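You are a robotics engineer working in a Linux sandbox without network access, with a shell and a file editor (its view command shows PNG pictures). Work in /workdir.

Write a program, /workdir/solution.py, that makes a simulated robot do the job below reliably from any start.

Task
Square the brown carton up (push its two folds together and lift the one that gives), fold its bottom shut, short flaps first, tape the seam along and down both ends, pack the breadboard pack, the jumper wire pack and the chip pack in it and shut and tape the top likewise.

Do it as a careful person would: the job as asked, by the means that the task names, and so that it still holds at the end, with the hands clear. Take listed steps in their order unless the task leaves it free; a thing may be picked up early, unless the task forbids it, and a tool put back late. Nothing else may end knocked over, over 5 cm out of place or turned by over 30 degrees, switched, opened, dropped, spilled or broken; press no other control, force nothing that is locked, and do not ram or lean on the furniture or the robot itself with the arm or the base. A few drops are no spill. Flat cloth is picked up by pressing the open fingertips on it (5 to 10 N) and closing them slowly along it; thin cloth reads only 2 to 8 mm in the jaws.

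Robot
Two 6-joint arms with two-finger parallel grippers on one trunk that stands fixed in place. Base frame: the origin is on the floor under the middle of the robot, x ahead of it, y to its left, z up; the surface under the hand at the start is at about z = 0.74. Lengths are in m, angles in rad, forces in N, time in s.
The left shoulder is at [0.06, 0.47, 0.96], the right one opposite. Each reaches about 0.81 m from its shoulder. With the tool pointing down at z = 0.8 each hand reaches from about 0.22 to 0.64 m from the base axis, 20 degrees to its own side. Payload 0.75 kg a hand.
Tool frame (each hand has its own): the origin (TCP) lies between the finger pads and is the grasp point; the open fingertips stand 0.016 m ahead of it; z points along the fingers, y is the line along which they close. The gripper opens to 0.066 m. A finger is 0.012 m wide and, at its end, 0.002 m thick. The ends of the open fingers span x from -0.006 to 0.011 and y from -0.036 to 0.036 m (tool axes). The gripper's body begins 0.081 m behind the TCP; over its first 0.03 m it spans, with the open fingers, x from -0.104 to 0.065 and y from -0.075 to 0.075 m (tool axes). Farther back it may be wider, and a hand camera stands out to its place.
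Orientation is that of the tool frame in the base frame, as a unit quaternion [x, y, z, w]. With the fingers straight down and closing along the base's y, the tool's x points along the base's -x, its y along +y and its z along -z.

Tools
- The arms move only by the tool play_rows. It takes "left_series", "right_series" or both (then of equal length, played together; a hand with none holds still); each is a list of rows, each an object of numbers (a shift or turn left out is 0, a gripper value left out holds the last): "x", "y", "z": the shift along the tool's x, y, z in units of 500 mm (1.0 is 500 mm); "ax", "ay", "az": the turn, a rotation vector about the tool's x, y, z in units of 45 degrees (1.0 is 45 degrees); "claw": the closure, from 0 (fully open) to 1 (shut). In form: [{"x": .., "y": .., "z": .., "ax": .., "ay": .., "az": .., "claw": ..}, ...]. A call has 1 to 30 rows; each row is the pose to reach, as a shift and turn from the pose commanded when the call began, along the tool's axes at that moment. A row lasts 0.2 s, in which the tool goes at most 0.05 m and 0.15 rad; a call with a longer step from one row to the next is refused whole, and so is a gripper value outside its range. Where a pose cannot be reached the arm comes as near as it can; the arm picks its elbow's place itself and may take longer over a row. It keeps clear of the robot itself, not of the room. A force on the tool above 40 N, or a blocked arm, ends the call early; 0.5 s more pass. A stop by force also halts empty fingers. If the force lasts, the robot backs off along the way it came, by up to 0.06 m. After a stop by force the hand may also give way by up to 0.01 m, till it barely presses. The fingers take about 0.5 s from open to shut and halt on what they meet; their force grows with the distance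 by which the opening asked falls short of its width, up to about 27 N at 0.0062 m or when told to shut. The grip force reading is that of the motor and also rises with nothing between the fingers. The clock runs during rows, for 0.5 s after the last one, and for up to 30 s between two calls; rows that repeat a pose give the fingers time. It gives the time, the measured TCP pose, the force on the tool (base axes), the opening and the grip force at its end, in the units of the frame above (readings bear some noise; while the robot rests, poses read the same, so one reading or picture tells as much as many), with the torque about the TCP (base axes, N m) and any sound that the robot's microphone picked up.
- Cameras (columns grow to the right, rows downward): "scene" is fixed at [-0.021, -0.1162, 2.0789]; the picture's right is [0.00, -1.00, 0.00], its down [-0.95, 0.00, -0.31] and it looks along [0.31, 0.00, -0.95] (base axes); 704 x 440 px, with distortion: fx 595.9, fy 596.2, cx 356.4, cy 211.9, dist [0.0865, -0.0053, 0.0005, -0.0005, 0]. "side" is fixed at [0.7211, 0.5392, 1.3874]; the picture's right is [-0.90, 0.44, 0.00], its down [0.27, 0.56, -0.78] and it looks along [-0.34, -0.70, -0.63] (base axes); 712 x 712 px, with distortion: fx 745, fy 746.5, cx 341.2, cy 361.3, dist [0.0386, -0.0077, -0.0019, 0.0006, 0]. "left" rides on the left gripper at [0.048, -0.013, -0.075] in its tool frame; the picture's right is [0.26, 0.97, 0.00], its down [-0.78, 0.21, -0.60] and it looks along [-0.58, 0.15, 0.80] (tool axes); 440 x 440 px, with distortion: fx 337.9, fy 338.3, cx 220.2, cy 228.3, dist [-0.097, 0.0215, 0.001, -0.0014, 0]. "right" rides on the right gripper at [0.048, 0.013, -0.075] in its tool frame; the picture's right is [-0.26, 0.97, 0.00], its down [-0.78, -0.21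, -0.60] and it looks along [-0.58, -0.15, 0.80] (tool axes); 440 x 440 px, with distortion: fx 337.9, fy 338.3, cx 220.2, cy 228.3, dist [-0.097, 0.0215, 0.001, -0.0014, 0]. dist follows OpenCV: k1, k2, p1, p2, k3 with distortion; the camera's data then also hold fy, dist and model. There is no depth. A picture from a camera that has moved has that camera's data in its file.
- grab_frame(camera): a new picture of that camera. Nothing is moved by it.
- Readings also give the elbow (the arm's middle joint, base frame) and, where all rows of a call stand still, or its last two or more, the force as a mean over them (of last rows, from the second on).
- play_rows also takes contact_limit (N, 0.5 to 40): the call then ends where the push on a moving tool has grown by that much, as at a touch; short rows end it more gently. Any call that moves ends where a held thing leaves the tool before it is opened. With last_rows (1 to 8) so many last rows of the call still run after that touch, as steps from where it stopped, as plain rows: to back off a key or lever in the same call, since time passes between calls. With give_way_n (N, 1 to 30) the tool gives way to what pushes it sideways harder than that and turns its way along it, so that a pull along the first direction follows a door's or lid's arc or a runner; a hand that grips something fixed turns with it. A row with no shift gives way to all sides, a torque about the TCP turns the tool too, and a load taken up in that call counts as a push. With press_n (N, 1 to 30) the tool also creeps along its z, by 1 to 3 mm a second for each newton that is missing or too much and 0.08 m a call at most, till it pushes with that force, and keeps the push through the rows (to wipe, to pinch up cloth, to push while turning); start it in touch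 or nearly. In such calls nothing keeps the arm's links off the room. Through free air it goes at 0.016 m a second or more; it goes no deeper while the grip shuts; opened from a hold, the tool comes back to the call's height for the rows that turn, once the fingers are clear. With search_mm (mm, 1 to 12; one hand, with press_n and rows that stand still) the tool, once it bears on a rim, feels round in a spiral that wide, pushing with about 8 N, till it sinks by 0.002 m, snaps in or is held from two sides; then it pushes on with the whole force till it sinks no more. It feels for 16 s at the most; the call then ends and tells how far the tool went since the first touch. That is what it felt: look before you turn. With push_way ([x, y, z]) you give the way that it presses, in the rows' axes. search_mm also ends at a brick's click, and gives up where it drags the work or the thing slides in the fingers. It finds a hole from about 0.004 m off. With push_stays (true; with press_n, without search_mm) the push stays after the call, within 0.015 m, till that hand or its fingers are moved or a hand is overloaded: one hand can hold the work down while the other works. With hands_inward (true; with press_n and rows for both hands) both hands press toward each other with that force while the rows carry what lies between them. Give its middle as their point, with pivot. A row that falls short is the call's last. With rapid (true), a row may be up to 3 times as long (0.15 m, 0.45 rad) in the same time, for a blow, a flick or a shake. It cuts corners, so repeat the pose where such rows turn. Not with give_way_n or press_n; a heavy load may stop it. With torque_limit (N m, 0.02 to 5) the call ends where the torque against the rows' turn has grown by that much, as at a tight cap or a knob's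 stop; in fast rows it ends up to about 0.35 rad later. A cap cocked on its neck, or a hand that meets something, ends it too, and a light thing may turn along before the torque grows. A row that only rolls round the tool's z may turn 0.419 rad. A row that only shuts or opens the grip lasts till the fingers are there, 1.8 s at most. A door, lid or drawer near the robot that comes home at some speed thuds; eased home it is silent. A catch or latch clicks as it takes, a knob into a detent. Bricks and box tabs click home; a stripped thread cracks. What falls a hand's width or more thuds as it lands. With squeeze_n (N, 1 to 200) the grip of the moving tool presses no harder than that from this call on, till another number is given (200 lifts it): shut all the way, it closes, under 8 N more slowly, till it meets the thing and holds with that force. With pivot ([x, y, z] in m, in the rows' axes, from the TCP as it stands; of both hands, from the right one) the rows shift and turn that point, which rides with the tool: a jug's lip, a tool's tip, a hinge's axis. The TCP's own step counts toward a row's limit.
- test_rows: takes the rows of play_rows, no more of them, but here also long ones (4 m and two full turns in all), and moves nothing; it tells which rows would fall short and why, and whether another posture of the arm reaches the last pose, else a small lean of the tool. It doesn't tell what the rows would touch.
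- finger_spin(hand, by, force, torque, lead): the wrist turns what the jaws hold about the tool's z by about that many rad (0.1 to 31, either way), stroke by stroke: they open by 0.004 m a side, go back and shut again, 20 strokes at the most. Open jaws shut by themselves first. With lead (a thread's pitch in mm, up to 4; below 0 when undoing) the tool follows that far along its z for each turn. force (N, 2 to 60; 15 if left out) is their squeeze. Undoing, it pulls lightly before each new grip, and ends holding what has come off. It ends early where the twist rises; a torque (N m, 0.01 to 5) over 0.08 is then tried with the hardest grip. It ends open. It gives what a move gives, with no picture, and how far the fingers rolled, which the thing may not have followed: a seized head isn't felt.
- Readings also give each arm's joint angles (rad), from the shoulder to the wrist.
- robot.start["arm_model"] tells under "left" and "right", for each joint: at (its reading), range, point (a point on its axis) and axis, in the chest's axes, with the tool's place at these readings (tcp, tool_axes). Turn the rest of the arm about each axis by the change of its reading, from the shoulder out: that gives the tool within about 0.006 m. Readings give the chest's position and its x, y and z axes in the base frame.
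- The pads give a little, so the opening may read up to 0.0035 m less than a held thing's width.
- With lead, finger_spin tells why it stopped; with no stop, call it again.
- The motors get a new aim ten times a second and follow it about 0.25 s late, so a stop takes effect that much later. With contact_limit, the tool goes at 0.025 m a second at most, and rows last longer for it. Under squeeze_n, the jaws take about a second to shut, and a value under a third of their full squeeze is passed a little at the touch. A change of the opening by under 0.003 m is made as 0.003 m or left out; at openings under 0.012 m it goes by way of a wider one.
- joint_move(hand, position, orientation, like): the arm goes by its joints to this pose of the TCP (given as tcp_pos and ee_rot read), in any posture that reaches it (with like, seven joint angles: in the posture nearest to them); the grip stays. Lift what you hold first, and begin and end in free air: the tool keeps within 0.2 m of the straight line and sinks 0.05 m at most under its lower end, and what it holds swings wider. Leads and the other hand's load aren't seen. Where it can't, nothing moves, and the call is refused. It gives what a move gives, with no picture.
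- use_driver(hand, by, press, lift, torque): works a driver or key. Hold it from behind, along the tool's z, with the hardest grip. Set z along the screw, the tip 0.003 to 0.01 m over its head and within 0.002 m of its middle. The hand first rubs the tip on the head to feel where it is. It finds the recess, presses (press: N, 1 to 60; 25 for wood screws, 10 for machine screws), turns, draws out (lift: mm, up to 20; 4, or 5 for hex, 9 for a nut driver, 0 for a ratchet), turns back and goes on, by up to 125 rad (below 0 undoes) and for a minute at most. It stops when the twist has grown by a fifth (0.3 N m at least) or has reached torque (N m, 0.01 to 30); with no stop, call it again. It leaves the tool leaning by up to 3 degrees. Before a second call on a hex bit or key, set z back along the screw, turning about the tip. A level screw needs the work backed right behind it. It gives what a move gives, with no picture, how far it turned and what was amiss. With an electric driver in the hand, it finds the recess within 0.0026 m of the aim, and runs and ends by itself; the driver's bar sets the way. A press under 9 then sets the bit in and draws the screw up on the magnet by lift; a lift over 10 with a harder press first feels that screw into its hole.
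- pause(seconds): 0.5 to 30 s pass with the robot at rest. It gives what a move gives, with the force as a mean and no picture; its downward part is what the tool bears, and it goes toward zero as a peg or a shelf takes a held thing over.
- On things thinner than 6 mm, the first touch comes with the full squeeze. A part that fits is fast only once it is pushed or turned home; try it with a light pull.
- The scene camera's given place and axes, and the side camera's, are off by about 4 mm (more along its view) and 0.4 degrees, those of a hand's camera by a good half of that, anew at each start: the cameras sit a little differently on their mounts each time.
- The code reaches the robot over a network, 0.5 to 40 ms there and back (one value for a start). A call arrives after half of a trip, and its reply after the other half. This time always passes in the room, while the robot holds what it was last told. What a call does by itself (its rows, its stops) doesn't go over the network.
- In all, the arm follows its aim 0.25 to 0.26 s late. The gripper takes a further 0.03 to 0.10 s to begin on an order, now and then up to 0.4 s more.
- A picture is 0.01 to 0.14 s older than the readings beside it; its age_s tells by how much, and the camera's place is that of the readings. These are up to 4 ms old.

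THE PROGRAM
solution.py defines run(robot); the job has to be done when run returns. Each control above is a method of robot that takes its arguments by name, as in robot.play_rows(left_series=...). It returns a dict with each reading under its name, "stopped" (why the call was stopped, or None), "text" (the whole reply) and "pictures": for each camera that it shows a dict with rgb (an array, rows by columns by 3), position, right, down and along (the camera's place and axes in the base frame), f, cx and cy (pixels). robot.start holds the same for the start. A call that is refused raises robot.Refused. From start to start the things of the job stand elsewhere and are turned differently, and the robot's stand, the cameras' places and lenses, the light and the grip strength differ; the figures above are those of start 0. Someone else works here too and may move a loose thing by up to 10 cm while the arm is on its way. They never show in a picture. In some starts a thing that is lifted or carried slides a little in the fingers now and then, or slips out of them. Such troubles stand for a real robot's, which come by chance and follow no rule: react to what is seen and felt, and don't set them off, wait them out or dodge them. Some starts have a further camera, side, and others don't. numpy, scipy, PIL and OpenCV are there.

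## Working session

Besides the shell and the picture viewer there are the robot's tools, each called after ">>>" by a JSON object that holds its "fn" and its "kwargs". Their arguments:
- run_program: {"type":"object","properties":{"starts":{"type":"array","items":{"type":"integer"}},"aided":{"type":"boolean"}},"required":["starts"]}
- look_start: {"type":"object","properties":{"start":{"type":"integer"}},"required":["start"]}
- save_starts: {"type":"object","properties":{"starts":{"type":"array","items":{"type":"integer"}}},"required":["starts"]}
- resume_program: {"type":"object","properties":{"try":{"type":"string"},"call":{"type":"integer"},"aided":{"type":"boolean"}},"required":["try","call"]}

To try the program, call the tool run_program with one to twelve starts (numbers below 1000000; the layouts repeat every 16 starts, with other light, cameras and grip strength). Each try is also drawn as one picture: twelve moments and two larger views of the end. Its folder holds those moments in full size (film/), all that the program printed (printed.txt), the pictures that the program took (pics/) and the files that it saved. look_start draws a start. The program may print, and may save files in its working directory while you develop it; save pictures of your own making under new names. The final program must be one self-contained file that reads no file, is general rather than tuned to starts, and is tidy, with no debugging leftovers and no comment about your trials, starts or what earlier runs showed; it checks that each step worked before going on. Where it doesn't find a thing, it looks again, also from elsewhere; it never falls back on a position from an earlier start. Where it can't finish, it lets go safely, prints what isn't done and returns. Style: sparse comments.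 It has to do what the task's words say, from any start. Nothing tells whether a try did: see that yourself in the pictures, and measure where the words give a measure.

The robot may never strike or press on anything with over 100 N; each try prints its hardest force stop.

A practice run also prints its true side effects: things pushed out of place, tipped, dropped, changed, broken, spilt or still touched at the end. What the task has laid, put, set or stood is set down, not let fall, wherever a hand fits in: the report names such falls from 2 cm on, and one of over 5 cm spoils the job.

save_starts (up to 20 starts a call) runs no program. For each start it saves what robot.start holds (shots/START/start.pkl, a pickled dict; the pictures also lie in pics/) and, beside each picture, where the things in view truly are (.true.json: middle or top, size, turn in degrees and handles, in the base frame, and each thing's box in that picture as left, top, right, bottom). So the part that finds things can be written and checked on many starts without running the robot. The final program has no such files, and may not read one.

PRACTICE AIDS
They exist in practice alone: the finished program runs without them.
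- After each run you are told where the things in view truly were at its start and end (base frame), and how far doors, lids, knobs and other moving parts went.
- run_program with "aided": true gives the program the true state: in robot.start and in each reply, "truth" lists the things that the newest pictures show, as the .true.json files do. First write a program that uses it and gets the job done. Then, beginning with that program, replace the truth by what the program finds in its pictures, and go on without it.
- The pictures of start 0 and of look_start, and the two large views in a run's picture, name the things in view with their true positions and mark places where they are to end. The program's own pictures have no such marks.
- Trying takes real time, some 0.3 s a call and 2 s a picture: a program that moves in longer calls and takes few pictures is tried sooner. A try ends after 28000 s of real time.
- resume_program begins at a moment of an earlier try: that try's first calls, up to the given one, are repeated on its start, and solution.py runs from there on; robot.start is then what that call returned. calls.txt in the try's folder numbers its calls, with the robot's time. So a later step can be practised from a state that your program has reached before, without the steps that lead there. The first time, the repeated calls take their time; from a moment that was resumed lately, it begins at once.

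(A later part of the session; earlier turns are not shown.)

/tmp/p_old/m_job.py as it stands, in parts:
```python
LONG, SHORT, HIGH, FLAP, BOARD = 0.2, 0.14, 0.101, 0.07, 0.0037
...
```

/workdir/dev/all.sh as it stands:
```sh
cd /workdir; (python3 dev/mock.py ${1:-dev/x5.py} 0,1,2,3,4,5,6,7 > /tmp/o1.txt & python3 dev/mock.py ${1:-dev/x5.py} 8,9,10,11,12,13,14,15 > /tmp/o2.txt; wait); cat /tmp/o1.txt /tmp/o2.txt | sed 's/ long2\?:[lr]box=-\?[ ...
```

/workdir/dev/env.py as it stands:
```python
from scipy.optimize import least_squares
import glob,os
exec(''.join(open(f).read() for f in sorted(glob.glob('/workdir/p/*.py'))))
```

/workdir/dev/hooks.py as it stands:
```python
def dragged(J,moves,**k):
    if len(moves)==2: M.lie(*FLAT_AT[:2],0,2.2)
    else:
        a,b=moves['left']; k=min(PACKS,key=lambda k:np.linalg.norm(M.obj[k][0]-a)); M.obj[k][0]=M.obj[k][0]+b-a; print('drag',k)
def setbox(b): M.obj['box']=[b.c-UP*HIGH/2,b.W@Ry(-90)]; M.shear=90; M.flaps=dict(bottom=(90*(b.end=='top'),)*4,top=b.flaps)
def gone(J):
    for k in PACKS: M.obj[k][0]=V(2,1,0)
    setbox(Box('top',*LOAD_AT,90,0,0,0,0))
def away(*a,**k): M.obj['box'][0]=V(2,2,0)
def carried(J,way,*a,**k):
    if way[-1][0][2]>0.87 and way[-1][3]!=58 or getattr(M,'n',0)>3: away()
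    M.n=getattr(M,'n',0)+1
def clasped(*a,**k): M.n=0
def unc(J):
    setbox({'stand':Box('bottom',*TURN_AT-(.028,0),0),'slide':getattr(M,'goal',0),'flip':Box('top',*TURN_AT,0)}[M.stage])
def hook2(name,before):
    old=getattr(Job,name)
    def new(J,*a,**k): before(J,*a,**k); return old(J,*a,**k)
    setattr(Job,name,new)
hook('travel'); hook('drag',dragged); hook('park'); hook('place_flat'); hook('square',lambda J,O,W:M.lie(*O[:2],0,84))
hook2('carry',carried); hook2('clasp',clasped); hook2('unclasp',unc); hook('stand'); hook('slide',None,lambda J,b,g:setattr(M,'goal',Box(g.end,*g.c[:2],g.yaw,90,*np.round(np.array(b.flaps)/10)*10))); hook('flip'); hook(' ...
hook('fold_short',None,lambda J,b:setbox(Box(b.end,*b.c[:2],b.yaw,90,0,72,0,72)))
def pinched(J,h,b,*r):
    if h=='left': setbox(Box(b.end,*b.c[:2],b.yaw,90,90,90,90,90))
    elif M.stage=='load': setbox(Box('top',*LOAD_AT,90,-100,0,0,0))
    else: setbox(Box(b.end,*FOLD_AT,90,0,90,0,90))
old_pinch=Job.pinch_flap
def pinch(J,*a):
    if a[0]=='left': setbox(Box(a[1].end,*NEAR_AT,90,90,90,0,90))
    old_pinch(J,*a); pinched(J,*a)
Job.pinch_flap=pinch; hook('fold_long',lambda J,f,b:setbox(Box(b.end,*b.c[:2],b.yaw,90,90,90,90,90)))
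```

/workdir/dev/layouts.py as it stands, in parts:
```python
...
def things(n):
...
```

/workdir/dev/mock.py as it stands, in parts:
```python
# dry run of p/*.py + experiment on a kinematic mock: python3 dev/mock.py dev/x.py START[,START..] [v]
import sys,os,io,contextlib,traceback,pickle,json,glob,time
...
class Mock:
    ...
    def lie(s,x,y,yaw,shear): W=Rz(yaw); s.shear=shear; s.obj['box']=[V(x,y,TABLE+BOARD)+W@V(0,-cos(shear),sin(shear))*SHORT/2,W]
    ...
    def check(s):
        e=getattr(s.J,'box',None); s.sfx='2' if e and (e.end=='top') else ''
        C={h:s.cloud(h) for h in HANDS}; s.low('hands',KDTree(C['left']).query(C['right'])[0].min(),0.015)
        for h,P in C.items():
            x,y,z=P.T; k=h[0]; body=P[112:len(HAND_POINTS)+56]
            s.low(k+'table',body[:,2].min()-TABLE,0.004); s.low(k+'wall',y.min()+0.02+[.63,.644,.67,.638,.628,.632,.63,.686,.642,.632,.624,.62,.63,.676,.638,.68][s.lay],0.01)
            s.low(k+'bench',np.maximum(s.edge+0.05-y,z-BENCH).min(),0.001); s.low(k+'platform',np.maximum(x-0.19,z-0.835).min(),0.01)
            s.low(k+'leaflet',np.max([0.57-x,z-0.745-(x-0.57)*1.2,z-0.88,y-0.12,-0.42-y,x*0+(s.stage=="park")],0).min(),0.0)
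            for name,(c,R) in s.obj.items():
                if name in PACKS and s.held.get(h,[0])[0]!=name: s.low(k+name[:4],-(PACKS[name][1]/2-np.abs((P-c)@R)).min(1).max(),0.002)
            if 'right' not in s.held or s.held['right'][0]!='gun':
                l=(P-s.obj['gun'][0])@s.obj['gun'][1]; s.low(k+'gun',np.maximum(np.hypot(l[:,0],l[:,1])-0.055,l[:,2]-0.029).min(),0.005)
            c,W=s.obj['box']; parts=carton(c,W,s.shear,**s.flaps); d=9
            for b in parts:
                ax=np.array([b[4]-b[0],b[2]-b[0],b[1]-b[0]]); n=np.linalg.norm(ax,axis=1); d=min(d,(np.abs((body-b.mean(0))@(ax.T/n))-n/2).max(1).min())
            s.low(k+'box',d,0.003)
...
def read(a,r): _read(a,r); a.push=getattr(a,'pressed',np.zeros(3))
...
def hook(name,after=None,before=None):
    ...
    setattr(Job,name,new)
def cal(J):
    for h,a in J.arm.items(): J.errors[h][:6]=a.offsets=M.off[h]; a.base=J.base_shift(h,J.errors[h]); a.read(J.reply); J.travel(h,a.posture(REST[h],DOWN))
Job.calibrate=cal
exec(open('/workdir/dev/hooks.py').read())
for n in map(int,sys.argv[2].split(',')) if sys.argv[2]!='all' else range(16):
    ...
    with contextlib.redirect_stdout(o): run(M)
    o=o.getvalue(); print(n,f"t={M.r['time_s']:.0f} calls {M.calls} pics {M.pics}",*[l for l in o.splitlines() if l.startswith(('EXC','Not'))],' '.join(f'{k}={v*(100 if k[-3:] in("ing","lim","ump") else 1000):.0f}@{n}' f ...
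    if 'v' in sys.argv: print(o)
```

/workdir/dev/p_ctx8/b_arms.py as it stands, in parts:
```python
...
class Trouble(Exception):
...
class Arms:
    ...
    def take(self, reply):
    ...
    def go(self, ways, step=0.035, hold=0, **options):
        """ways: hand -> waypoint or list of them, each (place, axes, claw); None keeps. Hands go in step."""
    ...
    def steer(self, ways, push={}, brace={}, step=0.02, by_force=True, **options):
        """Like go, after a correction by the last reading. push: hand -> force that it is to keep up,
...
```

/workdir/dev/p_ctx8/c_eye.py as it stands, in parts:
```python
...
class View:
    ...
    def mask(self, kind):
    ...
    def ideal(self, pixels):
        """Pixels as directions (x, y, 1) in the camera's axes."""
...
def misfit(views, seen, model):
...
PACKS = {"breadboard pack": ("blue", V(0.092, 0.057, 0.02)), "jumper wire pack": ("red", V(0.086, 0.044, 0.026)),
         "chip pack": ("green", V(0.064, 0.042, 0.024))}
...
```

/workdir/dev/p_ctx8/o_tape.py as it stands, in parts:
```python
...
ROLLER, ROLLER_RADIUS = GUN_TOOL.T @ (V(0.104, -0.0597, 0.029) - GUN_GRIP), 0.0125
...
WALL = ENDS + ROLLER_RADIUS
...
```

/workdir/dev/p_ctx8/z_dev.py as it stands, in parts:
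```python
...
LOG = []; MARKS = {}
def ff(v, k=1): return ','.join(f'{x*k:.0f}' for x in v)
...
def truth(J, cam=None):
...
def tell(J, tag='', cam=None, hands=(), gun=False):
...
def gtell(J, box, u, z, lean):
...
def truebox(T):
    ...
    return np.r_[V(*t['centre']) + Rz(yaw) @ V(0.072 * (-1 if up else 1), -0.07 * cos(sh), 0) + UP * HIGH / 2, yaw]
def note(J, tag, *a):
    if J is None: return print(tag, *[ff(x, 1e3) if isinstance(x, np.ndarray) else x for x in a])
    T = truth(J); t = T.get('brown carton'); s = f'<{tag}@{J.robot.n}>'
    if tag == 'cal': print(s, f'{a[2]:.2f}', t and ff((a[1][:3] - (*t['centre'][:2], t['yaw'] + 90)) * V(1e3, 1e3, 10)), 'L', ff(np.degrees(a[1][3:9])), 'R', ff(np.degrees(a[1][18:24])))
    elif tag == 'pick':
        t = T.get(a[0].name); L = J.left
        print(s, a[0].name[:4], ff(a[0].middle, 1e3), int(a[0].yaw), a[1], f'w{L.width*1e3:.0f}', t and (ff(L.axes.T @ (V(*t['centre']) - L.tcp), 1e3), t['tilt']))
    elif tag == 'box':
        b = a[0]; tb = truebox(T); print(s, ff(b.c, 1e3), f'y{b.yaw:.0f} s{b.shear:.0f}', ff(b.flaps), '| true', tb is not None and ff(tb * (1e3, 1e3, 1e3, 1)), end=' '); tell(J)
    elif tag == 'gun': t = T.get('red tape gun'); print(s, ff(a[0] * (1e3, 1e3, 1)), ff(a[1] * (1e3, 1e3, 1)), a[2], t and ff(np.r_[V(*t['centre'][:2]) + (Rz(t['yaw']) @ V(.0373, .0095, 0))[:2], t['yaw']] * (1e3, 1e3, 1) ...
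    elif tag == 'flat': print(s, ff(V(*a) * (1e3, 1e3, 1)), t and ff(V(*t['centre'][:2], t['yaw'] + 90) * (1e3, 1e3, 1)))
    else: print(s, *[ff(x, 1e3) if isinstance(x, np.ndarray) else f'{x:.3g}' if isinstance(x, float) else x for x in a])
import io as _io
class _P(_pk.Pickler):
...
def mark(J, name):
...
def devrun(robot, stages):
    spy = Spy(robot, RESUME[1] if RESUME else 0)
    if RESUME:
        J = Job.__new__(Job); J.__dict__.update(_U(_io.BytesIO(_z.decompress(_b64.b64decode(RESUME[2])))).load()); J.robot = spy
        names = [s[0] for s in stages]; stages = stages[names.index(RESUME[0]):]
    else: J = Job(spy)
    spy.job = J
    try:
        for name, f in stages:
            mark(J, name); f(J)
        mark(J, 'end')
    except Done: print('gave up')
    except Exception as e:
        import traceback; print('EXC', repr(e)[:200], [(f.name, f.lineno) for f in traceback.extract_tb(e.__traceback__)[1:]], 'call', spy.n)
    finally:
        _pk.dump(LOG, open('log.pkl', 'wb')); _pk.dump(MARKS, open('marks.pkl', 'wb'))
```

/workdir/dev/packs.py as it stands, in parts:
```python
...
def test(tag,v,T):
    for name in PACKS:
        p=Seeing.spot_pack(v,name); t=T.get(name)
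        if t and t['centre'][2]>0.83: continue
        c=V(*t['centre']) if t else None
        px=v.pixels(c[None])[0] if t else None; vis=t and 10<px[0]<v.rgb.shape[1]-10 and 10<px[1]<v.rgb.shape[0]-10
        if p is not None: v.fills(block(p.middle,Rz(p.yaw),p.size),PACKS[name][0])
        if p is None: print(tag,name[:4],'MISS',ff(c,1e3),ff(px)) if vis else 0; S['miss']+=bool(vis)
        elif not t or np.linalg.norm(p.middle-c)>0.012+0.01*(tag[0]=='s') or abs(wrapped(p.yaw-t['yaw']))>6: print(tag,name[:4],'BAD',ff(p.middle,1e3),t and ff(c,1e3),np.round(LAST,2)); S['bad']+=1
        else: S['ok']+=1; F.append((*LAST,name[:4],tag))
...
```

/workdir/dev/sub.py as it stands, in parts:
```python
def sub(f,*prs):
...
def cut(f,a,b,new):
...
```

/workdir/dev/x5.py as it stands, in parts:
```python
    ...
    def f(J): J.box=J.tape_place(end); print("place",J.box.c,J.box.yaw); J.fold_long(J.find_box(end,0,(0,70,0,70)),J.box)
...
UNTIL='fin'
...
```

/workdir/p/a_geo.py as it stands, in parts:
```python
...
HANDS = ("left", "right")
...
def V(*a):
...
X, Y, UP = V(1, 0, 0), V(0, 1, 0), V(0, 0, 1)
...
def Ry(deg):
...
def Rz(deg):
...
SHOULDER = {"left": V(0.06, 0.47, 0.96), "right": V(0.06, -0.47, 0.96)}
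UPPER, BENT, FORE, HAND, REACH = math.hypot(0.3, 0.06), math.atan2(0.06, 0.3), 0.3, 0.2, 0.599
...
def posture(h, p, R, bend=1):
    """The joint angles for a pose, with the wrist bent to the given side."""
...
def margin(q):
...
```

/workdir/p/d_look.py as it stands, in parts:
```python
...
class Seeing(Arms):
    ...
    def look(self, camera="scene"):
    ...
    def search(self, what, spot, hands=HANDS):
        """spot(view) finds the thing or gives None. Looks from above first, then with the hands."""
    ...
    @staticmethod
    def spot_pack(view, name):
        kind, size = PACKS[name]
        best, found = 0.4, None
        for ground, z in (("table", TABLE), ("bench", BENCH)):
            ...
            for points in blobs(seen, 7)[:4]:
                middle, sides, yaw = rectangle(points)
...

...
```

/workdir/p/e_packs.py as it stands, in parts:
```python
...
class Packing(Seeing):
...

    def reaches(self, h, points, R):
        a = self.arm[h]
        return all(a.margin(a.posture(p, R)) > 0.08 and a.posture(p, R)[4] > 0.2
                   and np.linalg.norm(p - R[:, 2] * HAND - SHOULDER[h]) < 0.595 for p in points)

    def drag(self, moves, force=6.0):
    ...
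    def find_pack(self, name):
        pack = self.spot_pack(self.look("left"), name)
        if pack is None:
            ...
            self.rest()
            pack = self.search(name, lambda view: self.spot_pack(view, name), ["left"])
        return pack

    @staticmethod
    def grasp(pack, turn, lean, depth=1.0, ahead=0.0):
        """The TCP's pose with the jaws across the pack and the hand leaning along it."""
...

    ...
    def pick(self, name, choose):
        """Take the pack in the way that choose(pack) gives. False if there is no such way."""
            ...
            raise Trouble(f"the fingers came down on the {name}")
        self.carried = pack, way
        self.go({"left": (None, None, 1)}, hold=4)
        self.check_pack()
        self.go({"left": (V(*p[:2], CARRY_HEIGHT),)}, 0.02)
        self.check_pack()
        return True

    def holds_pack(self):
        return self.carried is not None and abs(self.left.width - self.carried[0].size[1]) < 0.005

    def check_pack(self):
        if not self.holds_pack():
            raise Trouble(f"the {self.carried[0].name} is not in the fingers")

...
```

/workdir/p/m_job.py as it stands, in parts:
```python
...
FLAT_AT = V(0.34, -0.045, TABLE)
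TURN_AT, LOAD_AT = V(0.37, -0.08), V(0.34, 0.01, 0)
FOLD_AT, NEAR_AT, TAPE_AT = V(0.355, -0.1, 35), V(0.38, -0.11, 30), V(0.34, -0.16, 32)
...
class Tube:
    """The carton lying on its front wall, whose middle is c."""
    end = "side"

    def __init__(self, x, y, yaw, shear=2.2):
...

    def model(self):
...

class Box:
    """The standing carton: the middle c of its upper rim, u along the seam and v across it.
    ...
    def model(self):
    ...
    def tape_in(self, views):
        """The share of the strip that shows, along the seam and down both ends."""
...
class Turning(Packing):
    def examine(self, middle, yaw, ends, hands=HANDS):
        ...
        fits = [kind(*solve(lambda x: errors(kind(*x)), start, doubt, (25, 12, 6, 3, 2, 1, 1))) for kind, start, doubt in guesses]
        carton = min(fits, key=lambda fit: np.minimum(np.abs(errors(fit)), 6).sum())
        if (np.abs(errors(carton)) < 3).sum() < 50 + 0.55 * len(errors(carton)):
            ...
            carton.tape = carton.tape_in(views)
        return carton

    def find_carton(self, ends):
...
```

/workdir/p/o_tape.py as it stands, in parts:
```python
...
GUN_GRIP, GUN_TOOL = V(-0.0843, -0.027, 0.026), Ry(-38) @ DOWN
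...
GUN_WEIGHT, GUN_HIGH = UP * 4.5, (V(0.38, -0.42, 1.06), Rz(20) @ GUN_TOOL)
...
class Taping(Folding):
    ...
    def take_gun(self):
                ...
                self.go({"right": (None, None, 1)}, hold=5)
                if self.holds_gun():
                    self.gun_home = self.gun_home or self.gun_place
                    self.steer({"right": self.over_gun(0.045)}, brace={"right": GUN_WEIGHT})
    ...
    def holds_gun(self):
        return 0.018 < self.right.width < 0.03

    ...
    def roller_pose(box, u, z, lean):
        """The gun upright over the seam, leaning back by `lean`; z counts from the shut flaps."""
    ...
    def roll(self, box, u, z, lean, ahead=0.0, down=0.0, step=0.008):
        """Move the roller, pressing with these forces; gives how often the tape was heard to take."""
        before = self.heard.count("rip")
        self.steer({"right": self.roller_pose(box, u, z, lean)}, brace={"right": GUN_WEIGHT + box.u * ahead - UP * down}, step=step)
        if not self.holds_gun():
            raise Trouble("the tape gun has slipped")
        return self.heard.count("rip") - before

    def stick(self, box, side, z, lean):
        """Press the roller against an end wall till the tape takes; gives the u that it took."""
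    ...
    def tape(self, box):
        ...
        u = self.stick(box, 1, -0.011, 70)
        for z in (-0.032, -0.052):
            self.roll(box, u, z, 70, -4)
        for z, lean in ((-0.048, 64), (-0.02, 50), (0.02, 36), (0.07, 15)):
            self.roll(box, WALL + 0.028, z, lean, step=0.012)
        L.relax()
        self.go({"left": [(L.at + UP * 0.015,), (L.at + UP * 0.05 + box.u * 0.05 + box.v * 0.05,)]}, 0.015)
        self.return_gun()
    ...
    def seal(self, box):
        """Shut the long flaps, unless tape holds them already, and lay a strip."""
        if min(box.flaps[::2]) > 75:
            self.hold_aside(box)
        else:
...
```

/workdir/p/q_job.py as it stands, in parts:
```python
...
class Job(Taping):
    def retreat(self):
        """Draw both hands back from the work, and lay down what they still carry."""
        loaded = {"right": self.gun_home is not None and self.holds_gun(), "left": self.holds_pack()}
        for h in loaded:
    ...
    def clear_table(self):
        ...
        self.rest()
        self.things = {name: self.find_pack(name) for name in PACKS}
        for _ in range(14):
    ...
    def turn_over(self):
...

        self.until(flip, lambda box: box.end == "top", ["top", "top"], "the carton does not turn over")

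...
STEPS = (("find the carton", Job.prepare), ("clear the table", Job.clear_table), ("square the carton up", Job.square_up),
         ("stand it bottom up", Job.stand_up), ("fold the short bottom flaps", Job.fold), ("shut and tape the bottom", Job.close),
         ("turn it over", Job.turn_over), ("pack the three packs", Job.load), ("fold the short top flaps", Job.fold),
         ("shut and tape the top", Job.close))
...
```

```bash
cd /workdir && cat > /tmp/e.py <<'E'
exec(open('dev/sub.py').read())
cut('p/m_job.py','        carton = min(fits','        return carton\n','''        if "top" in ends and "bottom" in ends:
            # Shut and upside down, it has the same outline as upright and open; the tape tells them apart.
            fits = [fit for fit in fits if fit.end == "bottom" and fit.tape_in(views) > 0.5] or [fit for fit in fits if fit.end == "top"]
        carton = min(fits, key=lambda fit: np.minimum(np.abs(errors(fit)), 6).sum())
        if (np.abs(errors(carton)) < 3).sum() < 50 + 0.55 * len(errors(carton)):
            raise Trouble("the carton does not stand as it should")
        carton.tape = 0 if carton.end == "side" else carton.tape_in(views)
''')
sub('p/q_job.py','["top", "top"]','["top", "bottom"]','self.things = {name: self.find_pack(name) for name in PACKS}','self.things = {name: self.search(name, partial(self.spot_pack, name), ["left"]) for name in PACKS}',
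 'self.gun_home is not None and self.holds_gun(),','self.holds_gun(),')
sub('p/d_look.py','def spot_pack(view, name)','def spot_pack(name, view)')
sub('dev/packs.py','spot_pack(v,name)','spot_pack(name,v)')
sub('p/e_packs.py','self.spot_pack(self.look("left"), name)','self.spot_pack(name, self.look("left"))','lambda view: self.spot_pack(view, name)','partial(self.spot_pack, name)',
'''        self.carried = pack, way
        self.go({"left": (None, None, 1)}, hold=4)
        self.check_pack()
''','''        self.go({"left": (None, None, 1)}, hold=4)
        if abs(L.width - pack.size[1]) > 0.005:
            raise Trouble(f"the fingers missed the {name}")
        self.carried = pack, way
''','abs(self.left.width - self.carried[0].size[1]) < 0.005','self.left.width > 0.01','is not in the fingers")','has slipped out")')
sub('p/o_tape.py','''                if self.holds_gun():
''','''                if 0.018 < R.width < 0.03:
''','return 0.018 < self.right.width < 0.03','return self.gun_home is not None and self.right.width > 0.004','has slipped"','has slipped out"')
# dev harness
cut('p/z_dev.py','def note(','import io as _io','''OUT = []; _print = print
def print(*a, end='\\n'):
    OUT.append(' '.join(map(str, a)) + end)
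    if 'Mock' in globals(): _print(*a, end=end)
def after(name, f):
    old = getattr(Job, name)
    def new(J, *a, **k):
        r = old(J, *a, **k); f(J, r, *a); return r
    setattr(Job, name, new)
def _exam(J, b, *a):
    T = truth(J); t = T.get('brown carton'); tb = truebox(T) if b.end != 'side' else t and V(*t['centre'], t['yaw'] + 90)
    print(f'[{b.end}]', ff(b.c[:2], 1e3), f'y{b.yaw:.0f} s{b.shear:.0f}', ff(getattr(b, 'flaps', ())), f'T{b.tape:.2f}', 'err', tb is not None and ff((V(*b.c[:2], b.yaw) - tb[[0, 1, 3]]) * (1e3, 1e3, 1)), end=' '); tell(J)
def _pick(J, r, name, *a):
    t = truth(J).get(name); L = J.left; p = J.things[name]
    print(f'<pick@{J.robot.n}>', name[:4], ff(p.middle, 1e3), int(p.yaw), r and ff(J.carried[1][:2]), r and t and (ff(L.axes.T @ (V(*t['centre']) - L.tcp), 1e3), t['tilt']))
after('examine', _exam); after('pick', _pick); after('pop', lambda J, *a: tell(J, 'pop', hands=HANDS))
after('roll', lambda J, r, *a: gtell(J, *a[:4])); after('drag', lambda J, r, m: print('drag', len(m), J.robot.n))
after('calibrate', lambda J, r: print('cal', *[ff(np.degrees(a.offsets)) for a in J.arm.values()]))
_retreat = Job.retreat
def retreat(J):
    import sys, traceback; e = sys.exc_info()[1]
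    print(f'!!@{J.robot.n}', e, e and [(f.name, f.lineno) for f in traceback.extract_tb(e.__traceback__)[1:] if f.name not in ('new', 'go', 'steer', 'play')]); _retreat(J)
Job.retreat = retreat
STAGES = [(n, (lambda J, f=f: getattr(J, f.__name__)())) for n, (_, f) in zip('cal park square stand short close flip load short2 close2'.split(), STEPS)]
''')
sub('p/z_dev.py',"""        _pk.dump(LOG, open""","""        open('dev.txt', 'w').write(''.join(OUT)); 'Mock' in globals() or _print(*[l[:150] for l in ''.join(OUT).splitlines() if '!!' in l or 'EXC' in l or 'NOTE' in l][:8], sep='\\n')
        _pk.dump(LOG, open""","            mark(J, name); f(J)","            print('==', name, spy.n); mark(J, name); f(J)")
open('dev/x5.py','w').write('''UNTIL='close2'
def run(robot): devrun(robot,STAGES[:[n for n,f in STAGES].index(UNTIL)+1])
''')
sub('dev/mock.py',"e=getattr(s.J,'box',None)","e=getattr(s.J,'carton',None)","('EXC','Not')","('EXC','Not','!!')","def cal(J):\n","def cal(J):\n    M.J=J\n")
open('dev/hooks.py','w').write('''def dragged(J,moves,**k):
    if len(moves)==2: M.lie(*FLAT_AT[:2],0,2.2)
    else:
        a,b=moves['left']; k=min(PACKS,key=lambda k:np.linalg.norm(M.obj[k][0]-a)); M.obj[k][0]=M.obj[k][0]+b-a; print('drag',k)
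def setbox(b): M.obj['box']=[b.c-UP*HIGH/2,b.W@Ry(-90)]; M.shear=90; M.flaps=dict(bottom=(90*(b.end=='top'),)*4,top=b.flaps); M.b=b
def carried(J,way,*a,**k):
    M.n=getattr(M,'n',0)+1
    if M.n>3: M.obj['box'][0]=V(2,2,0)
def clasped(*a,**k): M.n=0
def unc(J): setbox({'stand':Box('bottom',*TURN_AT-(.028,0),0),'slide':getattr(M,'goal',0),'flip':Box('top',*TURN_AT,0)}[M.stage])
def hook2(name,before):
    old=getattr(Job,name)
    def new(J,*a,**k): before(J,*a,**k); return old(J,*a,**k)
    setattr(Job,name,new)
def taped(J,b): M.taped=getattr(M,'taped',[])+[b.end]
Box.tape_in=lambda b,views: 1.0*(b.end in getattr(M,'taped',[]) and b.end==M.b.end)
def packed(J,name,box):
    c=M.obj[name][0]
    if np.linalg.norm(c[:2]-box.c[:2])<0.05: c[:]=2,1,0; return True
Job.packed=packed
hook('travel'); hook('drag',dragged); hook('clear_table'); hook('place_flat'); hook('square',lambda J:M.lie(*FLAT_AT[:2],0,84)); hook('around'); hook('retreat')
hook2('carry',carried); hook2('clasp',clasped); hook2('unclasp',unc); hook('stand'); hook('slide',None,lambda J,b,g:setattr(M,'goal',Box(g.end,*g.c[:2],g.yaw,90,*M.b.flaps))); hook('flip'); hook('load'); hook('tape',taped); hook('take_gun'); hook('return_gun')
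old_unm=Job.unmoved
def unm(J,c):
    old_unm(J,c)
    if M.stage=='short': setbox(Box(c.end,*M.b.c[:2],M.b.yaw,90,0,72,0,72))
Job.unmoved=unm; hook('fold_short')
old_pinch=Job.pinch_flap
def pinch(J,h,b,*a):
    if h=='left': setbox(Box(b.end,*NEAR_AT,90,90,90,0,90))
    old_pinch(J,h,b,*a)
    setbox(Box(b.end,*b.c[:2],b.yaw,90,90,90,90,90) if h=='left' else Box(b.end,*FOLD_AT,90,0,90,0,90))
Job.pinch_flap=pinch; hook('fold_long',lambda J,f:setbox(Box(f.end,*TAPE_AT,90,90,90,90,90)))
''')
sub('dev/mock.py','i for i' if 0 else 's.stage=="park"','s.stage=="clear_table"')
sub('dev/all.sh','park:l','clear_table:l')
E
python3 /tmp/e.py; sed -i 's/^    old=getattr(Job,name)\n    def new(J,\*a,\*\*k):\n        M.J/&/' dev/mock.py; time python3 dev/mock.py dev/x5.py 7 v | grep -v '^<-\?[0-9]' | cut -c1-300
```

```text
7 t=948 calls 583 pics 113 !!@499 the right arm cannot reach [0.188 0.091 0.902] [('seal', 1442), ('tape', 1427), ('roll', 1380), ('order', 213)] !!@558 the right arm cannot reach [0.187 0.091 0.902] [('seal', 1442), ('tape', 1427), ('roll', 1380), ('order', 213)] !!@617 the right arm cannot reach [
== cal 0
== park 4
<pick@20> chip 388,96,752 7 0,0 None
<pick@33> jump 411,19,753 18 0,0 None
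<pick@46> brea 525,-8,750 169 180,-36 None
== square 54
drag 2 63
<pop@97> | L 340,54,748 e -0,-0,0 P -0,-18,0 | R 340,-277,816 e 0,0,0 P 0,19,-4 
[side] 340,-45 y-0 s84  T0.00 err False <@121> 
== stand 121
[bottom] 342,-80 y0 s90 -0,-0,0,-0 T0.00 err False <@148> 
== short 148
[bottom] 342,-80 y-0 s90 -0,74,0,74 T0.00 err False <@167> 
== close 167
[bottom] 340,-160 y32 s90 90,90,90,90 T0.00 err False <@206> 
~~~~~~<-146,-49,18@221> e 0,-0,0 P 0,0,4
~~<-124,-48,11@222> e 0,0,0 P 0,0,4
~~<-116,-48,10@223> e 0,0,0 P 0,4,4
~~<-116,-29,12@224> e 0,0,-0 P 0,4,4
~~<-116,-10,14@225> e -0,0,-0 P 0,4,4
~~<-118,22,18@226> e -0,-0,0 P 0,0,6
~~<-96,22,18@227> e -0,-0,-0 P 0,0,6
~~<-96,12,16@228> e -0,0,-0 P 0,1,-2
~~<-45,12,14@229> e -0,0,-0 P 0,1,-2
~~~~~~~~~~<30,12,16@234> e -0,0,-0 P 0,1,-2
~~<98,12,24@235> e -0,0,-0 P 0,1,-2
~~<112,16,50@236> e 0,-0,0 P 0,0,4
~~<120,-4,70@237> e -0,-0,0 P 0,0,4
~~<120,-11,70@238> e 0,-0,0 P 0,0,4
~~<116,-11,70@239> e 0,-0,0 P -0,-4,4
~~<116,-32,70@240> e 0,-0,0 P -0,-4,4
~~<116,-52,70@241> e 0,-0,0 P -0,-4,4
~~<144,-48,64@242> e -0,0,-0 P 0,0,4
~~<144,-20,50@243> e -0,0,-0 P 0,0,4
~~<144,20,36@244> e 0,0,-0 P 0,0,4
~~<144,70,15@245> e 0,0,-0 P 0,0,4
~~~~[bottom] 340,-160 y32 s90 87,90,90,90 T1.00 err False <@261> 
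== flip 261
[bottom] 370,-80 y-0 s90 22,80,25,80 T1.00 err False <@282> 
[top] 370,-80 y0 s90 -0,-0,-0,-1 T0.00 err False <@316> 
== load 316
[top] 340,10 y0 s90 -0,-0,-0,-0 T0.00 err False <@337> 
<pick@343> brea 374,562,810 179 -180,-22 None
[top] 340,10 y0 s90 -0,-0,-0,-0 T0.00 err False <@360> 
<pick@366> jump 374,476,813 179 -180,-17 None
[top] 340,10 y0 s90 -0,-0,-0,-0 T0.00 err False <@383> 
<pick@389> chip 374,390,812 180 -180,-17 None
[top] 340,10 y0 s90 -0,-0,-0,-0 T0.00 err False <@406> 
== short2 406
[top] 340,10 y-0 s90 -0,75,-0,75 T0.00 err False <@425> 
== close2 425
[top] 340,-160 y32 s90 90,90,90,90 T0.00 err False <@464> 
~~~~~~<-146,-49,18@479> e 0,-0,0 P 0,0,4
~~<-124,-48,11@480> e 0,0,0 P 0,0,4
~~<-116,-48,10@481> e 0,0,0 P -0,4,4
~~<-116,-29,12@482> e 0,0,0 P -0,4,4
~~<-116,-10,14@483> e -0,0,-0 P -0,4,4
~~<-118,22,18@484> e -0,-0,0 P 0,0,6
~~<-96,22,18@485> e -0,-0,-0 P 0,0,6
~~<-96,12,16@486> e -0,0,-0 P -0,1,-2
~~<-45,12,14@487> e -0,0,-0 P -0,1,-2
~~~~~~~~~~<30,12,16@492> e -0,0,-0 P -0,1,-2
~~<98,12,24@493> e -0,0,-0 P -0,1,-2
~~<112,16,50@494> e 0,-0,0 P 0,0,4
~~<120,-4,70@495> e 0,-0,0 P 0,0,4
~~<120,-11,70@496> e 0,-0,0 P 0,0,4
~~<116,-11,70@497> e 0,-0,0 P 0,-4,4
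~~<116,-32,70@498> e 0,-0,0 P 0,-4,4
~~<116,-52,70@499> e 0,-0,0 P 0,-4,4
Trying again: the right arm cannot reach [0.188 0.091 0.902].
!!@499 the right arm cannot reach [0.188 0.091 0.902] [('seal', 1442), ('tape', 1427), ('roll', 1380), ('order', 213)]
[top] 340,-160 y32 s90 90,90,90,90 T0.00 err False <@519> 
~~~~~~~~~~~~~~<-146,-49,18@538> e 0,-0,0 P 0,0,4
~~<-124,-48,11@539> e 0,0,0 P 0,0,4
~~<-116,-48,10@540> e 0,0,0 P 0,4,4
~~<-116,-29,12@541> e 0,0,0 P 0,4,4
~~<-116,-10,14@542> e -0,0,-0 P 0,4,4
~~<-118,22,18@543> e -0,-0,0 P 0,0,6
~~<-96,22,18@544> e -0,-0,-0 P 0,0,6
~~<-96,12,16@545> e -0,0,-0 P 0,1,-2
~~<-45,12,14@546> e -0,0,-0 P 0,1,-2
~~~~~~~~~~<30,12,16@551> e -0,0,-0 P 0,1,-2
~~<98,12,24@552> e -0,0,-0 P 0,1,-2
~~<112,16,50@553> e 0,-0,0 P 0,0,4
~~<120,-4,70@554> e 0,-0,0 P 0,0,4
~~<120,-11,70@555> e 0,-0,0 P 0,0,4
~~<116,-11,70@556> e 0,-0,0 P -0,-4,4
~~<116,-32,70@557> e 0,-0,0 P -0,-4,4
~~<116,-52,70@558> e 0,-0,0 P -0,-4,4
Trying again: the right arm cannot reach [0.187 0.091 0.902].
!!@558 the right arm cannot reach [0.187 0.091 0.902] [('seal', 1442), ('tape', 1427), ('roll', 1380), ('order', 213)]
[top] 340,-160 y32 s90 90,90,90,90 T0.00 err False <@578> 
~~~~~~~~~~~~~~<-146,-49,18@597> e 0,-0,0 P 0,0,4
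~~<-124,-48,11@598> e 0,0,0 P 0,0,4
~~<-116,-48,10@599> e 0,0,0 P -0,4,4
~~<-116,-29,12@600> e 0,0,0 P -0,4,4
~~<-116,-10,14@601> e -0,0,-0 P -0,4,4
~~<-118,22,18@602> e -0,-0,0 P 0,0,6
~~<-96,22,18@603> e -0,-0,-0 P 0,0,6
~~<-96,12,16@604> e -0,0,-0 P -0,1,-2
~~<-45,12,14@605> e -0,0,-0 P -0,1,-2
~~~~~~~~~~<30,12,16@610> e -0,0,-0 P -0,1,-2
~~<98,12,24@611> e -0,0,-0 P -0,1,-2
~~<112,16,50@612> e 0,-0,0 P 0,0,4
~~<120,-4,70@613> e 0,-0,0 P 0,0,4
~~<120,-11,70@614> e 0,-0,0 P 0,0,4
~~<116,-11,70@615> e 0,-0,0 P 0,-4,4
~~<116,-32,70@616> e 0,-0,0 P 0,-4,4
~~<116,-52,70@617> e 0,-0,0 P 0,-4,4
Trying again: the right arm cannot reach [0.187 0.091 0.902].
!!@617 the right arm cannot reach [0.187 0.091 0.902] [('seal', 1442), ('tape', 1427), ('roll', 1380), ('order', 213)]
[top] 340,-160 y32 s90 90,90,90,90 T0.00 err False <@637> 
~~~~~~~~~~~~~~<-146,-49,18@656> e 0,-0,0 P 0,0,4
~~<-124,-48,11@657> e 0,0,0 P 0,0,4
~~<-116,-48,10@658> e 0,0,0 P -0,4,4
~~<-116,-29,12@659> e 0,0,0 P -0,4,4
~~<-116,-10,14@660> e -0,0,-0 P -0,4,4
~~<-118,22,18@661> e -0,-0,0 P 0,0,6
~~<-96,22,18@662> e -0,-0,-0 P 0,0,6
~~<-96,12,16@663> e -0,0,-0 P -0,1,-2
~~<-45,12,14@664> e -0,0,-0 P -0,1,-2
~~~~~~~~~~<30,12,16@669> e -0,0,-0 P -0,1,-2
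~~<98,12,24@670> e -0,0,-0 P -0,1,-2
~~<112,16,50@671> e 0,-0,0 P 0,0,4
~~<120,-4,70@672> e 0,-0,0 P 0,0,4
~~<120,-11,70@673> e 0,-0,0 P 0,0,4
~~<116,-11,70@674> e 0,-0,0 P 0,-4,4
~~<116,-32,70@675> e 0,-0,0 P 0,-4,4
~~<116,-52,70@676> e 0,-0,0 P 0,-4,4
Trying again: the right arm cannot reach [0.187 0.091 0.902].
!!@676 the right arm cannot reach [0.187 0.091 0.902] [('seal', 1442), ('tape', 1427), ('roll', 1380), ('order', 213)]
[top] 340,-160 y32 s90 90,90,90,90 T0.00 err False <@696> 
EXC Trouble('the tape does not cover the seam and both ends') [('<lambda>', 1638), ('close', 1518), ('until', 1486)] call 696

real	0m39.539s
user	0m38.836s
sys	0m0.796s
```

```bash
cd /workdir; cat > /tmp/t.py <<'E'
exec(open('/workdir/dev/env.py').read())
def q(box,u,z,lean):
    at,R=Taping.roller_pose(box,u,z,lean); p=at-R@ROLLER; a=posture('right',p,R); return (ff(p,1e3), round(float(np.linalg.norm(p-R[:,2]*HAND-SHOULDER['right'])),3), None if a is None else np.round(a,2))
for end in ('top',):
  for x,y,yaw in [(0.34,-0.16,32),(0.34,-0.15,29)]:
    b=Box(end,x,y,yaw)
    for p in ((WALL,-0.011,70),(WALL,-0.052,70),(WALL,-0.052,62),(WALL+.012,-0.048,68),(WALL+.028,-0.048,64),(WALL+.028,-0.035,62),(WALL+.028,-0.02,50),(WALL+.028,0.02,36),(WALL+.028,0.07,15)): print(end,yaw,np.round(p,3),*q(b,*p))
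E
python3 /tmp/t.py
```

```text
(no output)
```

```bash
cd /workdir && sed -i 's/^exec(.*$/&\nprint=_print/' /tmp/t.py; echo "print=_print" >> dev/env.py; python3 /tmp/t.py
```

```text
top 32 [ 0.116 -0.011 70.   ] 193,81,929 0.569 [ 1.68  1.01  0.9  -1.31  1.67 -2.49]
top 32 [ 0.116 -0.052 70.   ] 193,81,888 0.569 [ 1.68  1.08  0.89 -1.3   1.65 -2.43]
top 32 [ 0.116 -0.052 62.   ] 201,68,910 0.549 [ 1.66  0.93  1.07 -1.25  1.57 -2.3 ]
top 32 [ 0.128 -0.048 68.   ] 189,88,897 0.575 [ 1.69  1.09  0.84 -1.29  1.66 -2.45]
top 32 [ 0.144 -0.048 64.   ] 184,95,908 0.58 [ 1.69  1.08  0.79 -1.26  1.65 -2.44]
top 32 [ 0.144 -0.035 62.   ] 186,92,927 0.575 [ 1.68  1.01  0.84 -1.24  1.64 -2.43]
top 32 [ 0.144 -0.02  50.   ] 201,68,971 0.544 [ 1.65  0.76  1.11 -1.16  1.51 -2.26]
top 32 [ 0.144  0.02  36.   ] 221,35,1036 0.514 [ 1.59  0.47  1.31 -1.07  1.37 -2.18]
top 32 [ 0.144  0.07  15.   ] 257,-22,1105 0.475 [ 1.45  0.12  1.54 -0.91  1.14 -2.12]
top 29 [ 0.116 -0.011 70.   ] 206,98,929 0.595 [ 1.65  1.17  0.58 -1.32  1.73 -2.64]
top 29 [ 0.116 -0.052 70.   ] 206,98,888 0.596 [ 1.65  1.24  0.57 -1.31  1.72 -2.58]
top 29 [ 0.116 -0.052 62.   ] 213,85,910 0.575 [ 1.64  1.04  0.84 -1.24  1.63 -2.4 ]
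top 29 [ 0.128 -0.048 68.   ] 202,106,897 0.601 [ 1.66  1.28  0.44 -1.31  1.73 -2.64]
top 29 [ 0.144 -0.048 64.   ] 198,113,908 0.606 None
top 29 [ 0.144 -0.035 62.   ] 200,110,927 0.601 [ 1.66  1.2   0.46 -1.26  1.72 -2.61]
top 29 [ 0.144 -0.02  50.   ] 213,85,971 0.569 [ 1.63  0.87  0.9  -1.16  1.57 -2.34]
top 29 [ 0.144  0.02  36.   ] 232,51,1036 0.538 [ 1.57  0.57  1.16 -1.06  1.43 -2.22]
top 29 [ 0.144  0.07  15.   ] 264,-7,1105 0.494 [ 1.45  0.2   1.44 -0.91  1.19 -2.11]
```

```bash
cd /workdir && cat > /tmp/e.py <<'E'
exec(open('dev/sub.py').read())
cut('p/e_packs.py','    def reaches','    def drag','''    def reaches(self, h, points, R):
        a = self.arm[h]
        return all(a.margin(q) > 0.08 and q[2] > 0.58 and q[4] > 0.2 for q in (a.posture(p, R) for p in points))

''')
sub('p/o_tape.py','''        before = self.heard.count("rip")
''','''        before = self.heard.count("rip")
        while lean > 50:
            at, R = self.roller_pose(box, u + 0.008, z, lean)
            if self.reaches("right", [at - R @ ROLLER], R):
                break
            lean -= 2
''','''        for z, lean in ((-0.048, 64), (-0.02, 50), (0.02, 36), (0.07, 15)):
''','''        self.roll(box, WALL + 0.014, -0.047, 64)
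        for z, lean in ((-0.02, 50), (0.02, 36), (0.07, 15)):
''','        if min(box.flaps[::2]) > 75:\n','        if box.tape > 0.3:\n')
sub('p/m_job.py','''        carton = min(fits, key=lambda fit: np.minimum(np.abs(errors(fit)), 6).sum())
''','''        card = [(k, "card", view.ideal(np.argwhere(view.mask("card"))[::97, ::-1])) for k, view in enumerate(views)]
        # The best fit leaves no card uncovered; where the views don't tell, the flaps count as folded.
        carton = min(fits, key=lambda fit: np.minimum(np.abs(errors(fit)), 6).sum() - 0.3 * sum(fit.flaps)
                     + 6 * (misfit(views, card, fit.model()) > 3).sum())
''','''    end = "side"
''','''    end, flaps = "side", ()
''')
sub('p/z_dev.py',"    if 'Mock' in globals(): _print(*a, end=end)","    if 'Mock' in globals() and not (str(a[0])[:1] == '<' and ',' in str(a[0])[:8] or str(a[0])[:1] == '~'): _print(*a, end=end)")
E
python3 /tmp/e.py; time sh dev/all.sh
```

```text
0 t=631  !!@230 the right arm cannot reach [ 0.406 -0.26   1.057] [('seal', 1450), ('tape', 1416), ('roll', 1387), ('order', 213)] !!@298 the right arm cannot reach [ 0.406 -0.26   1.057] [('seal', 1450), ('tape', 1416), ('roll', 1387), ('order', 213)] !!@366 the right arm cannot reach [ 0.406 -0.26   1.057] [('seal', 1450), ('tape', 1416), ('roll', 1387), ('order', 213)] !!@434 the right arm cann
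1 t=733  clear_table:ljump=-60@39 return_gun:hands=9@259 load2:lbox=-2@361 tape2:rplatform=-2@511
2 t=637  !!@221 the right arm cannot reach [ 0.406 -0.26   1.056] [('seal', 1450), ('tape', 1416), ('roll', 1387), ('order', 213)] !!@288 the right arm cannot reach [ 0.406 -0.26   1.056] [('seal', 1450), ('tape', 1416), ('roll', 1387), ('order', 213)] !!@355 the right arm cannot reach [ 0.406 -0.26   1.056] [('seal', 1450), ('tape', 1416), ('roll', 1387), ('order', 213)] !!@422 the right arm cann
3 t=638  !!@221 the right arm cannot reach [ 0.406 -0.26   1.056] [('seal', 1450), ('tape', 1416), ('roll', 1387), ('order', 213)] !!@288 the right arm cannot reach [ 0.406 -0.26   1.056] [('seal', 1450), ('tape', 1416), ('roll', 1387), ('order', 213)] !!@355 the right arm cannot reach [ 0.406 -0.26   1.056] [('seal', 1450), ('tape', 1416), ('roll', 1387), ('order', 213)] !!@422 the right arm cann
4 t=698  return_gun:hands=10@247 flip:rgun=4@309 load2:lbox=-2@352 tape2:rplatform=5@499
5 t=713  return_gun:hands=9@247 load2:lbox=-2@350 tape2:rplatform=-2@499
6 t=725  clear_table:lplatform=-6@43 load2:lbox=-2@360 tape2:rsing=11@489 tape2:rplatform=-10@508
7 t=707  return_gun:hands=10@247 load2:lbox=-2@350 tape2:rplatform=5@499
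8 t=727  return_gun:hands=9@265 load2:lbox=-2@370 tape2:rplatform=-2@517
9 t=621  !!@221 the right arm cannot reach [ 0.406 -0.26   1.056] [('seal', 1450), ('tape', 1416), ('roll', 1387), ('order', 213)] !!@288 the right arm cannot reach [ 0.406 -0.26   1.056] [('seal', 1450), ('tape', 1416), ('roll', 1387), ('order', 213)] !!@355 the right arm cannot reach [ 0.406 -0.26   1.056] [('seal', 1450), ('tape', 1416), ('roll', 1387), ('order', 213)] !!@422 the right arm cann
10 t=712  clear_table:lplatform=7@18 load2:lbox=-2@352 tape2:rsing=11@480 tape2:rplatform=-10@499
11 t=703  clear_table:lplatform=6@31 square:rgun=-0@69 tape:llean=-5@231 flip:rgun=3@285 load2:lbox=-2@350 tape2:rsing=11@480 tape2:rplatform=-10@499
12 t=717  return_gun:hands=9@256 load2:lbox=-2@358 tape2:rplatform=-2@508
13 t=724  return_gun:hands=9@247 load2:lbox=-2@352 tape2:rplatform=5@499
14 t=605  !!@221 the right arm cannot reach [ 0.406 -0.26   1.056] [('seal', 1450), ('tape', 1416), ('roll', 1387), ('order', 213)] !!@288 the right arm cannot reach [ 0.406 -0.26   1.056] [('seal', 1450), ('tape', 1416), ('roll', 1387), ('order', 213)] !!@355 the right arm cannot reach [ 0.406 -0.26   1.056] [('seal', 1450), ('tape', 1416), ('roll', 1387), ('order', 213)] !!@422 the right arm can
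15 t=635  EXC Trouble('the short flaps do not stay down') [('<lambda>', 1646), ('fold', 1523), ('until', 1494)] call 493 clear_table:lplatform=8@19 return_gun:hands=9@258 load2:lbox=-2@363
real	4m37.392s
user	8m55.403s
sys	0m11.840s
```

```bash
cd /workdir && cat > /tmp/e.py <<'E'
exec(open('dev/sub.py').read())
sub('p/e_packs.py','def reaches(self, h, points, R):','def reaches(self, h, points, R, room=0.08):','a.margin(q) > 0.08 and q[2] > 0.58 and q[4] > 0.2 for','a.margin(q) > room and q[2] > 0.58 and q[4] > 0.12 + room for')
cut('p/o_tape.py','    @staticmethod\n    def roller_pose','        if not self.holds_gun','''    def roller_pose(self, box, u, z, lean):
        """The gun upright over the seam, leaning back by `lean`; z counts from the shut flaps.
        Where the arm has little room, it leans less or cants a little."""
        at = box.at(u, 0, z + 0.002)
        ways = [(lean - less, 0) for less in range(0, 13, 2)] if lean > 55 else [(lean, cant) for cant in (0, -2, 2, -4, 4, -6, 6)]
        axes = [box.W @ Ry(cant) @ np.column_stack([-UP, -Y, -X]) @ Rz(back) @ GUN_TOOL for back, cant in ways]
        return at, next((R for R in axes if self.reaches("right", [at - R @ ROLLER], R, 0.15)), axes[-1 if lean > 55 else 0])

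    def roll(self, box, u, z, lean, ahead=0.0, down=0.0, step=0.008):
        """Move the roller, pressing with these forces; gives how often the tape was heard to take."""
        before = self.heard.count("rip")
        self.steer({"right": self.roller_pose(box, u, z, lean)}, brace={"right": GUN_WEIGHT + box.u * ahead - UP * down}, step=step)
''')
sub('p/o_tape.py','''        for z in (-0.032, -0.052):
            self.roll(box, u, z, 70, -4)
        self.roll(box, WALL + 0.014, -0.047, 64)''','''        self.roll(box, u, -0.032, 67, -4)
        self.roll(box, u, -0.052, 62, -4)
        self.roll(box, WALL + 0.014, -0.047, 60)''','box.u * 0.05 + box.v * 0.05','box.u * 0.09 + box.v * 0.07')
E
python3 /tmp/e.py; (python3 dev/mock.py dev/x5.py 15 v | grep -v '^<p' | cut -c1-250 | tail -22 > /tmp/o1.txt &  python3 dev/mock.py dev/x5.py 0,6 | cut -c1-400; wait); cat /tmp/o1.txt
```

```text
0 t=631 calls 380 pics 74 !!@230 the right arm cannot reach [ 0.406 -0.26   1.057] [('seal', 1448), ('tape', 1414), ('roll', 1385), ('order', 213)] !!@298 the right arm cannot reach [ 0.406 -0.26   1.057] [('seal', 1448), ('tape', 1414), ('roll', 1385), ('order', 213)] !!@366 the right arm cannot reach [ 0.406 -0.26   1.057] [('seal', 1448), ('tape', 1414), ('roll', 1385), ('order', 213)] !!@434 t
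6 t=726 calls 438 pics 90 clear_table:lplatform=-6@43 clear_table:lchip=-0@44 long:lbox=1@188 long:rbox=-1@189 tape:hands=10@244 load2:lbox=-2@360 long2:lbox=1@446 long2:rbox=-1@447 tape2:hands=11@502
== stand 132
[bottom] 342,-80 y0 s90 -0,-0,-0,0 T0.00 err False <@159> 
== short 159
[bottom] 342,-80 y0 s90 -0,74,-0,74 T0.00 err False <@178> 
== close 178
[bottom] 340,-160 y32 s90 92,90,90,90 T0.00 err False <@217> 
[bottom] 340,-160 y32 s90 88,90,90,90 T1.00 err False <@272> 
== flip 272
[bottom] 370,-80 y0 s90 90,90,90,90 T1.00 err False <@293> 
[top] 370,-80 y0 s90 -0,-0,-0,0 T0.00 err False <@327> 
== load 327
[top] 340,10 y0 s90 -0,-0,-0,-1 T0.00 err False <@348> 
[top] 340,10 y0 s90 -0,-0,-0,-1 T0.00 err False <@371> 
[top] 340,10 y0 s90 -0,-0,-0,-1 T0.00 err False <@394> 
[top] 340,10 y0 s90 -0,-0,-0,-1 T0.00 err False <@417> 
== short2 417
[top] 340,10 y-0 s90 -0,70,-0,4 T0.00 err False <@436> 
[top] 340,10 y-0 s90 -0,70,-0,4 T0.00 err False <@455> 
[top] 340,10 y-0 s90 -0,70,-0,4 T0.00 err False <@474> 
[top] 340,10 y-0 s90 -0,70,-0,4 T0.00 err False <@493> 
EXC Trouble('the short flaps do not stay down') [('<lambda>', 1644), ('fold', 1521), ('until', 1492)] call 493
```

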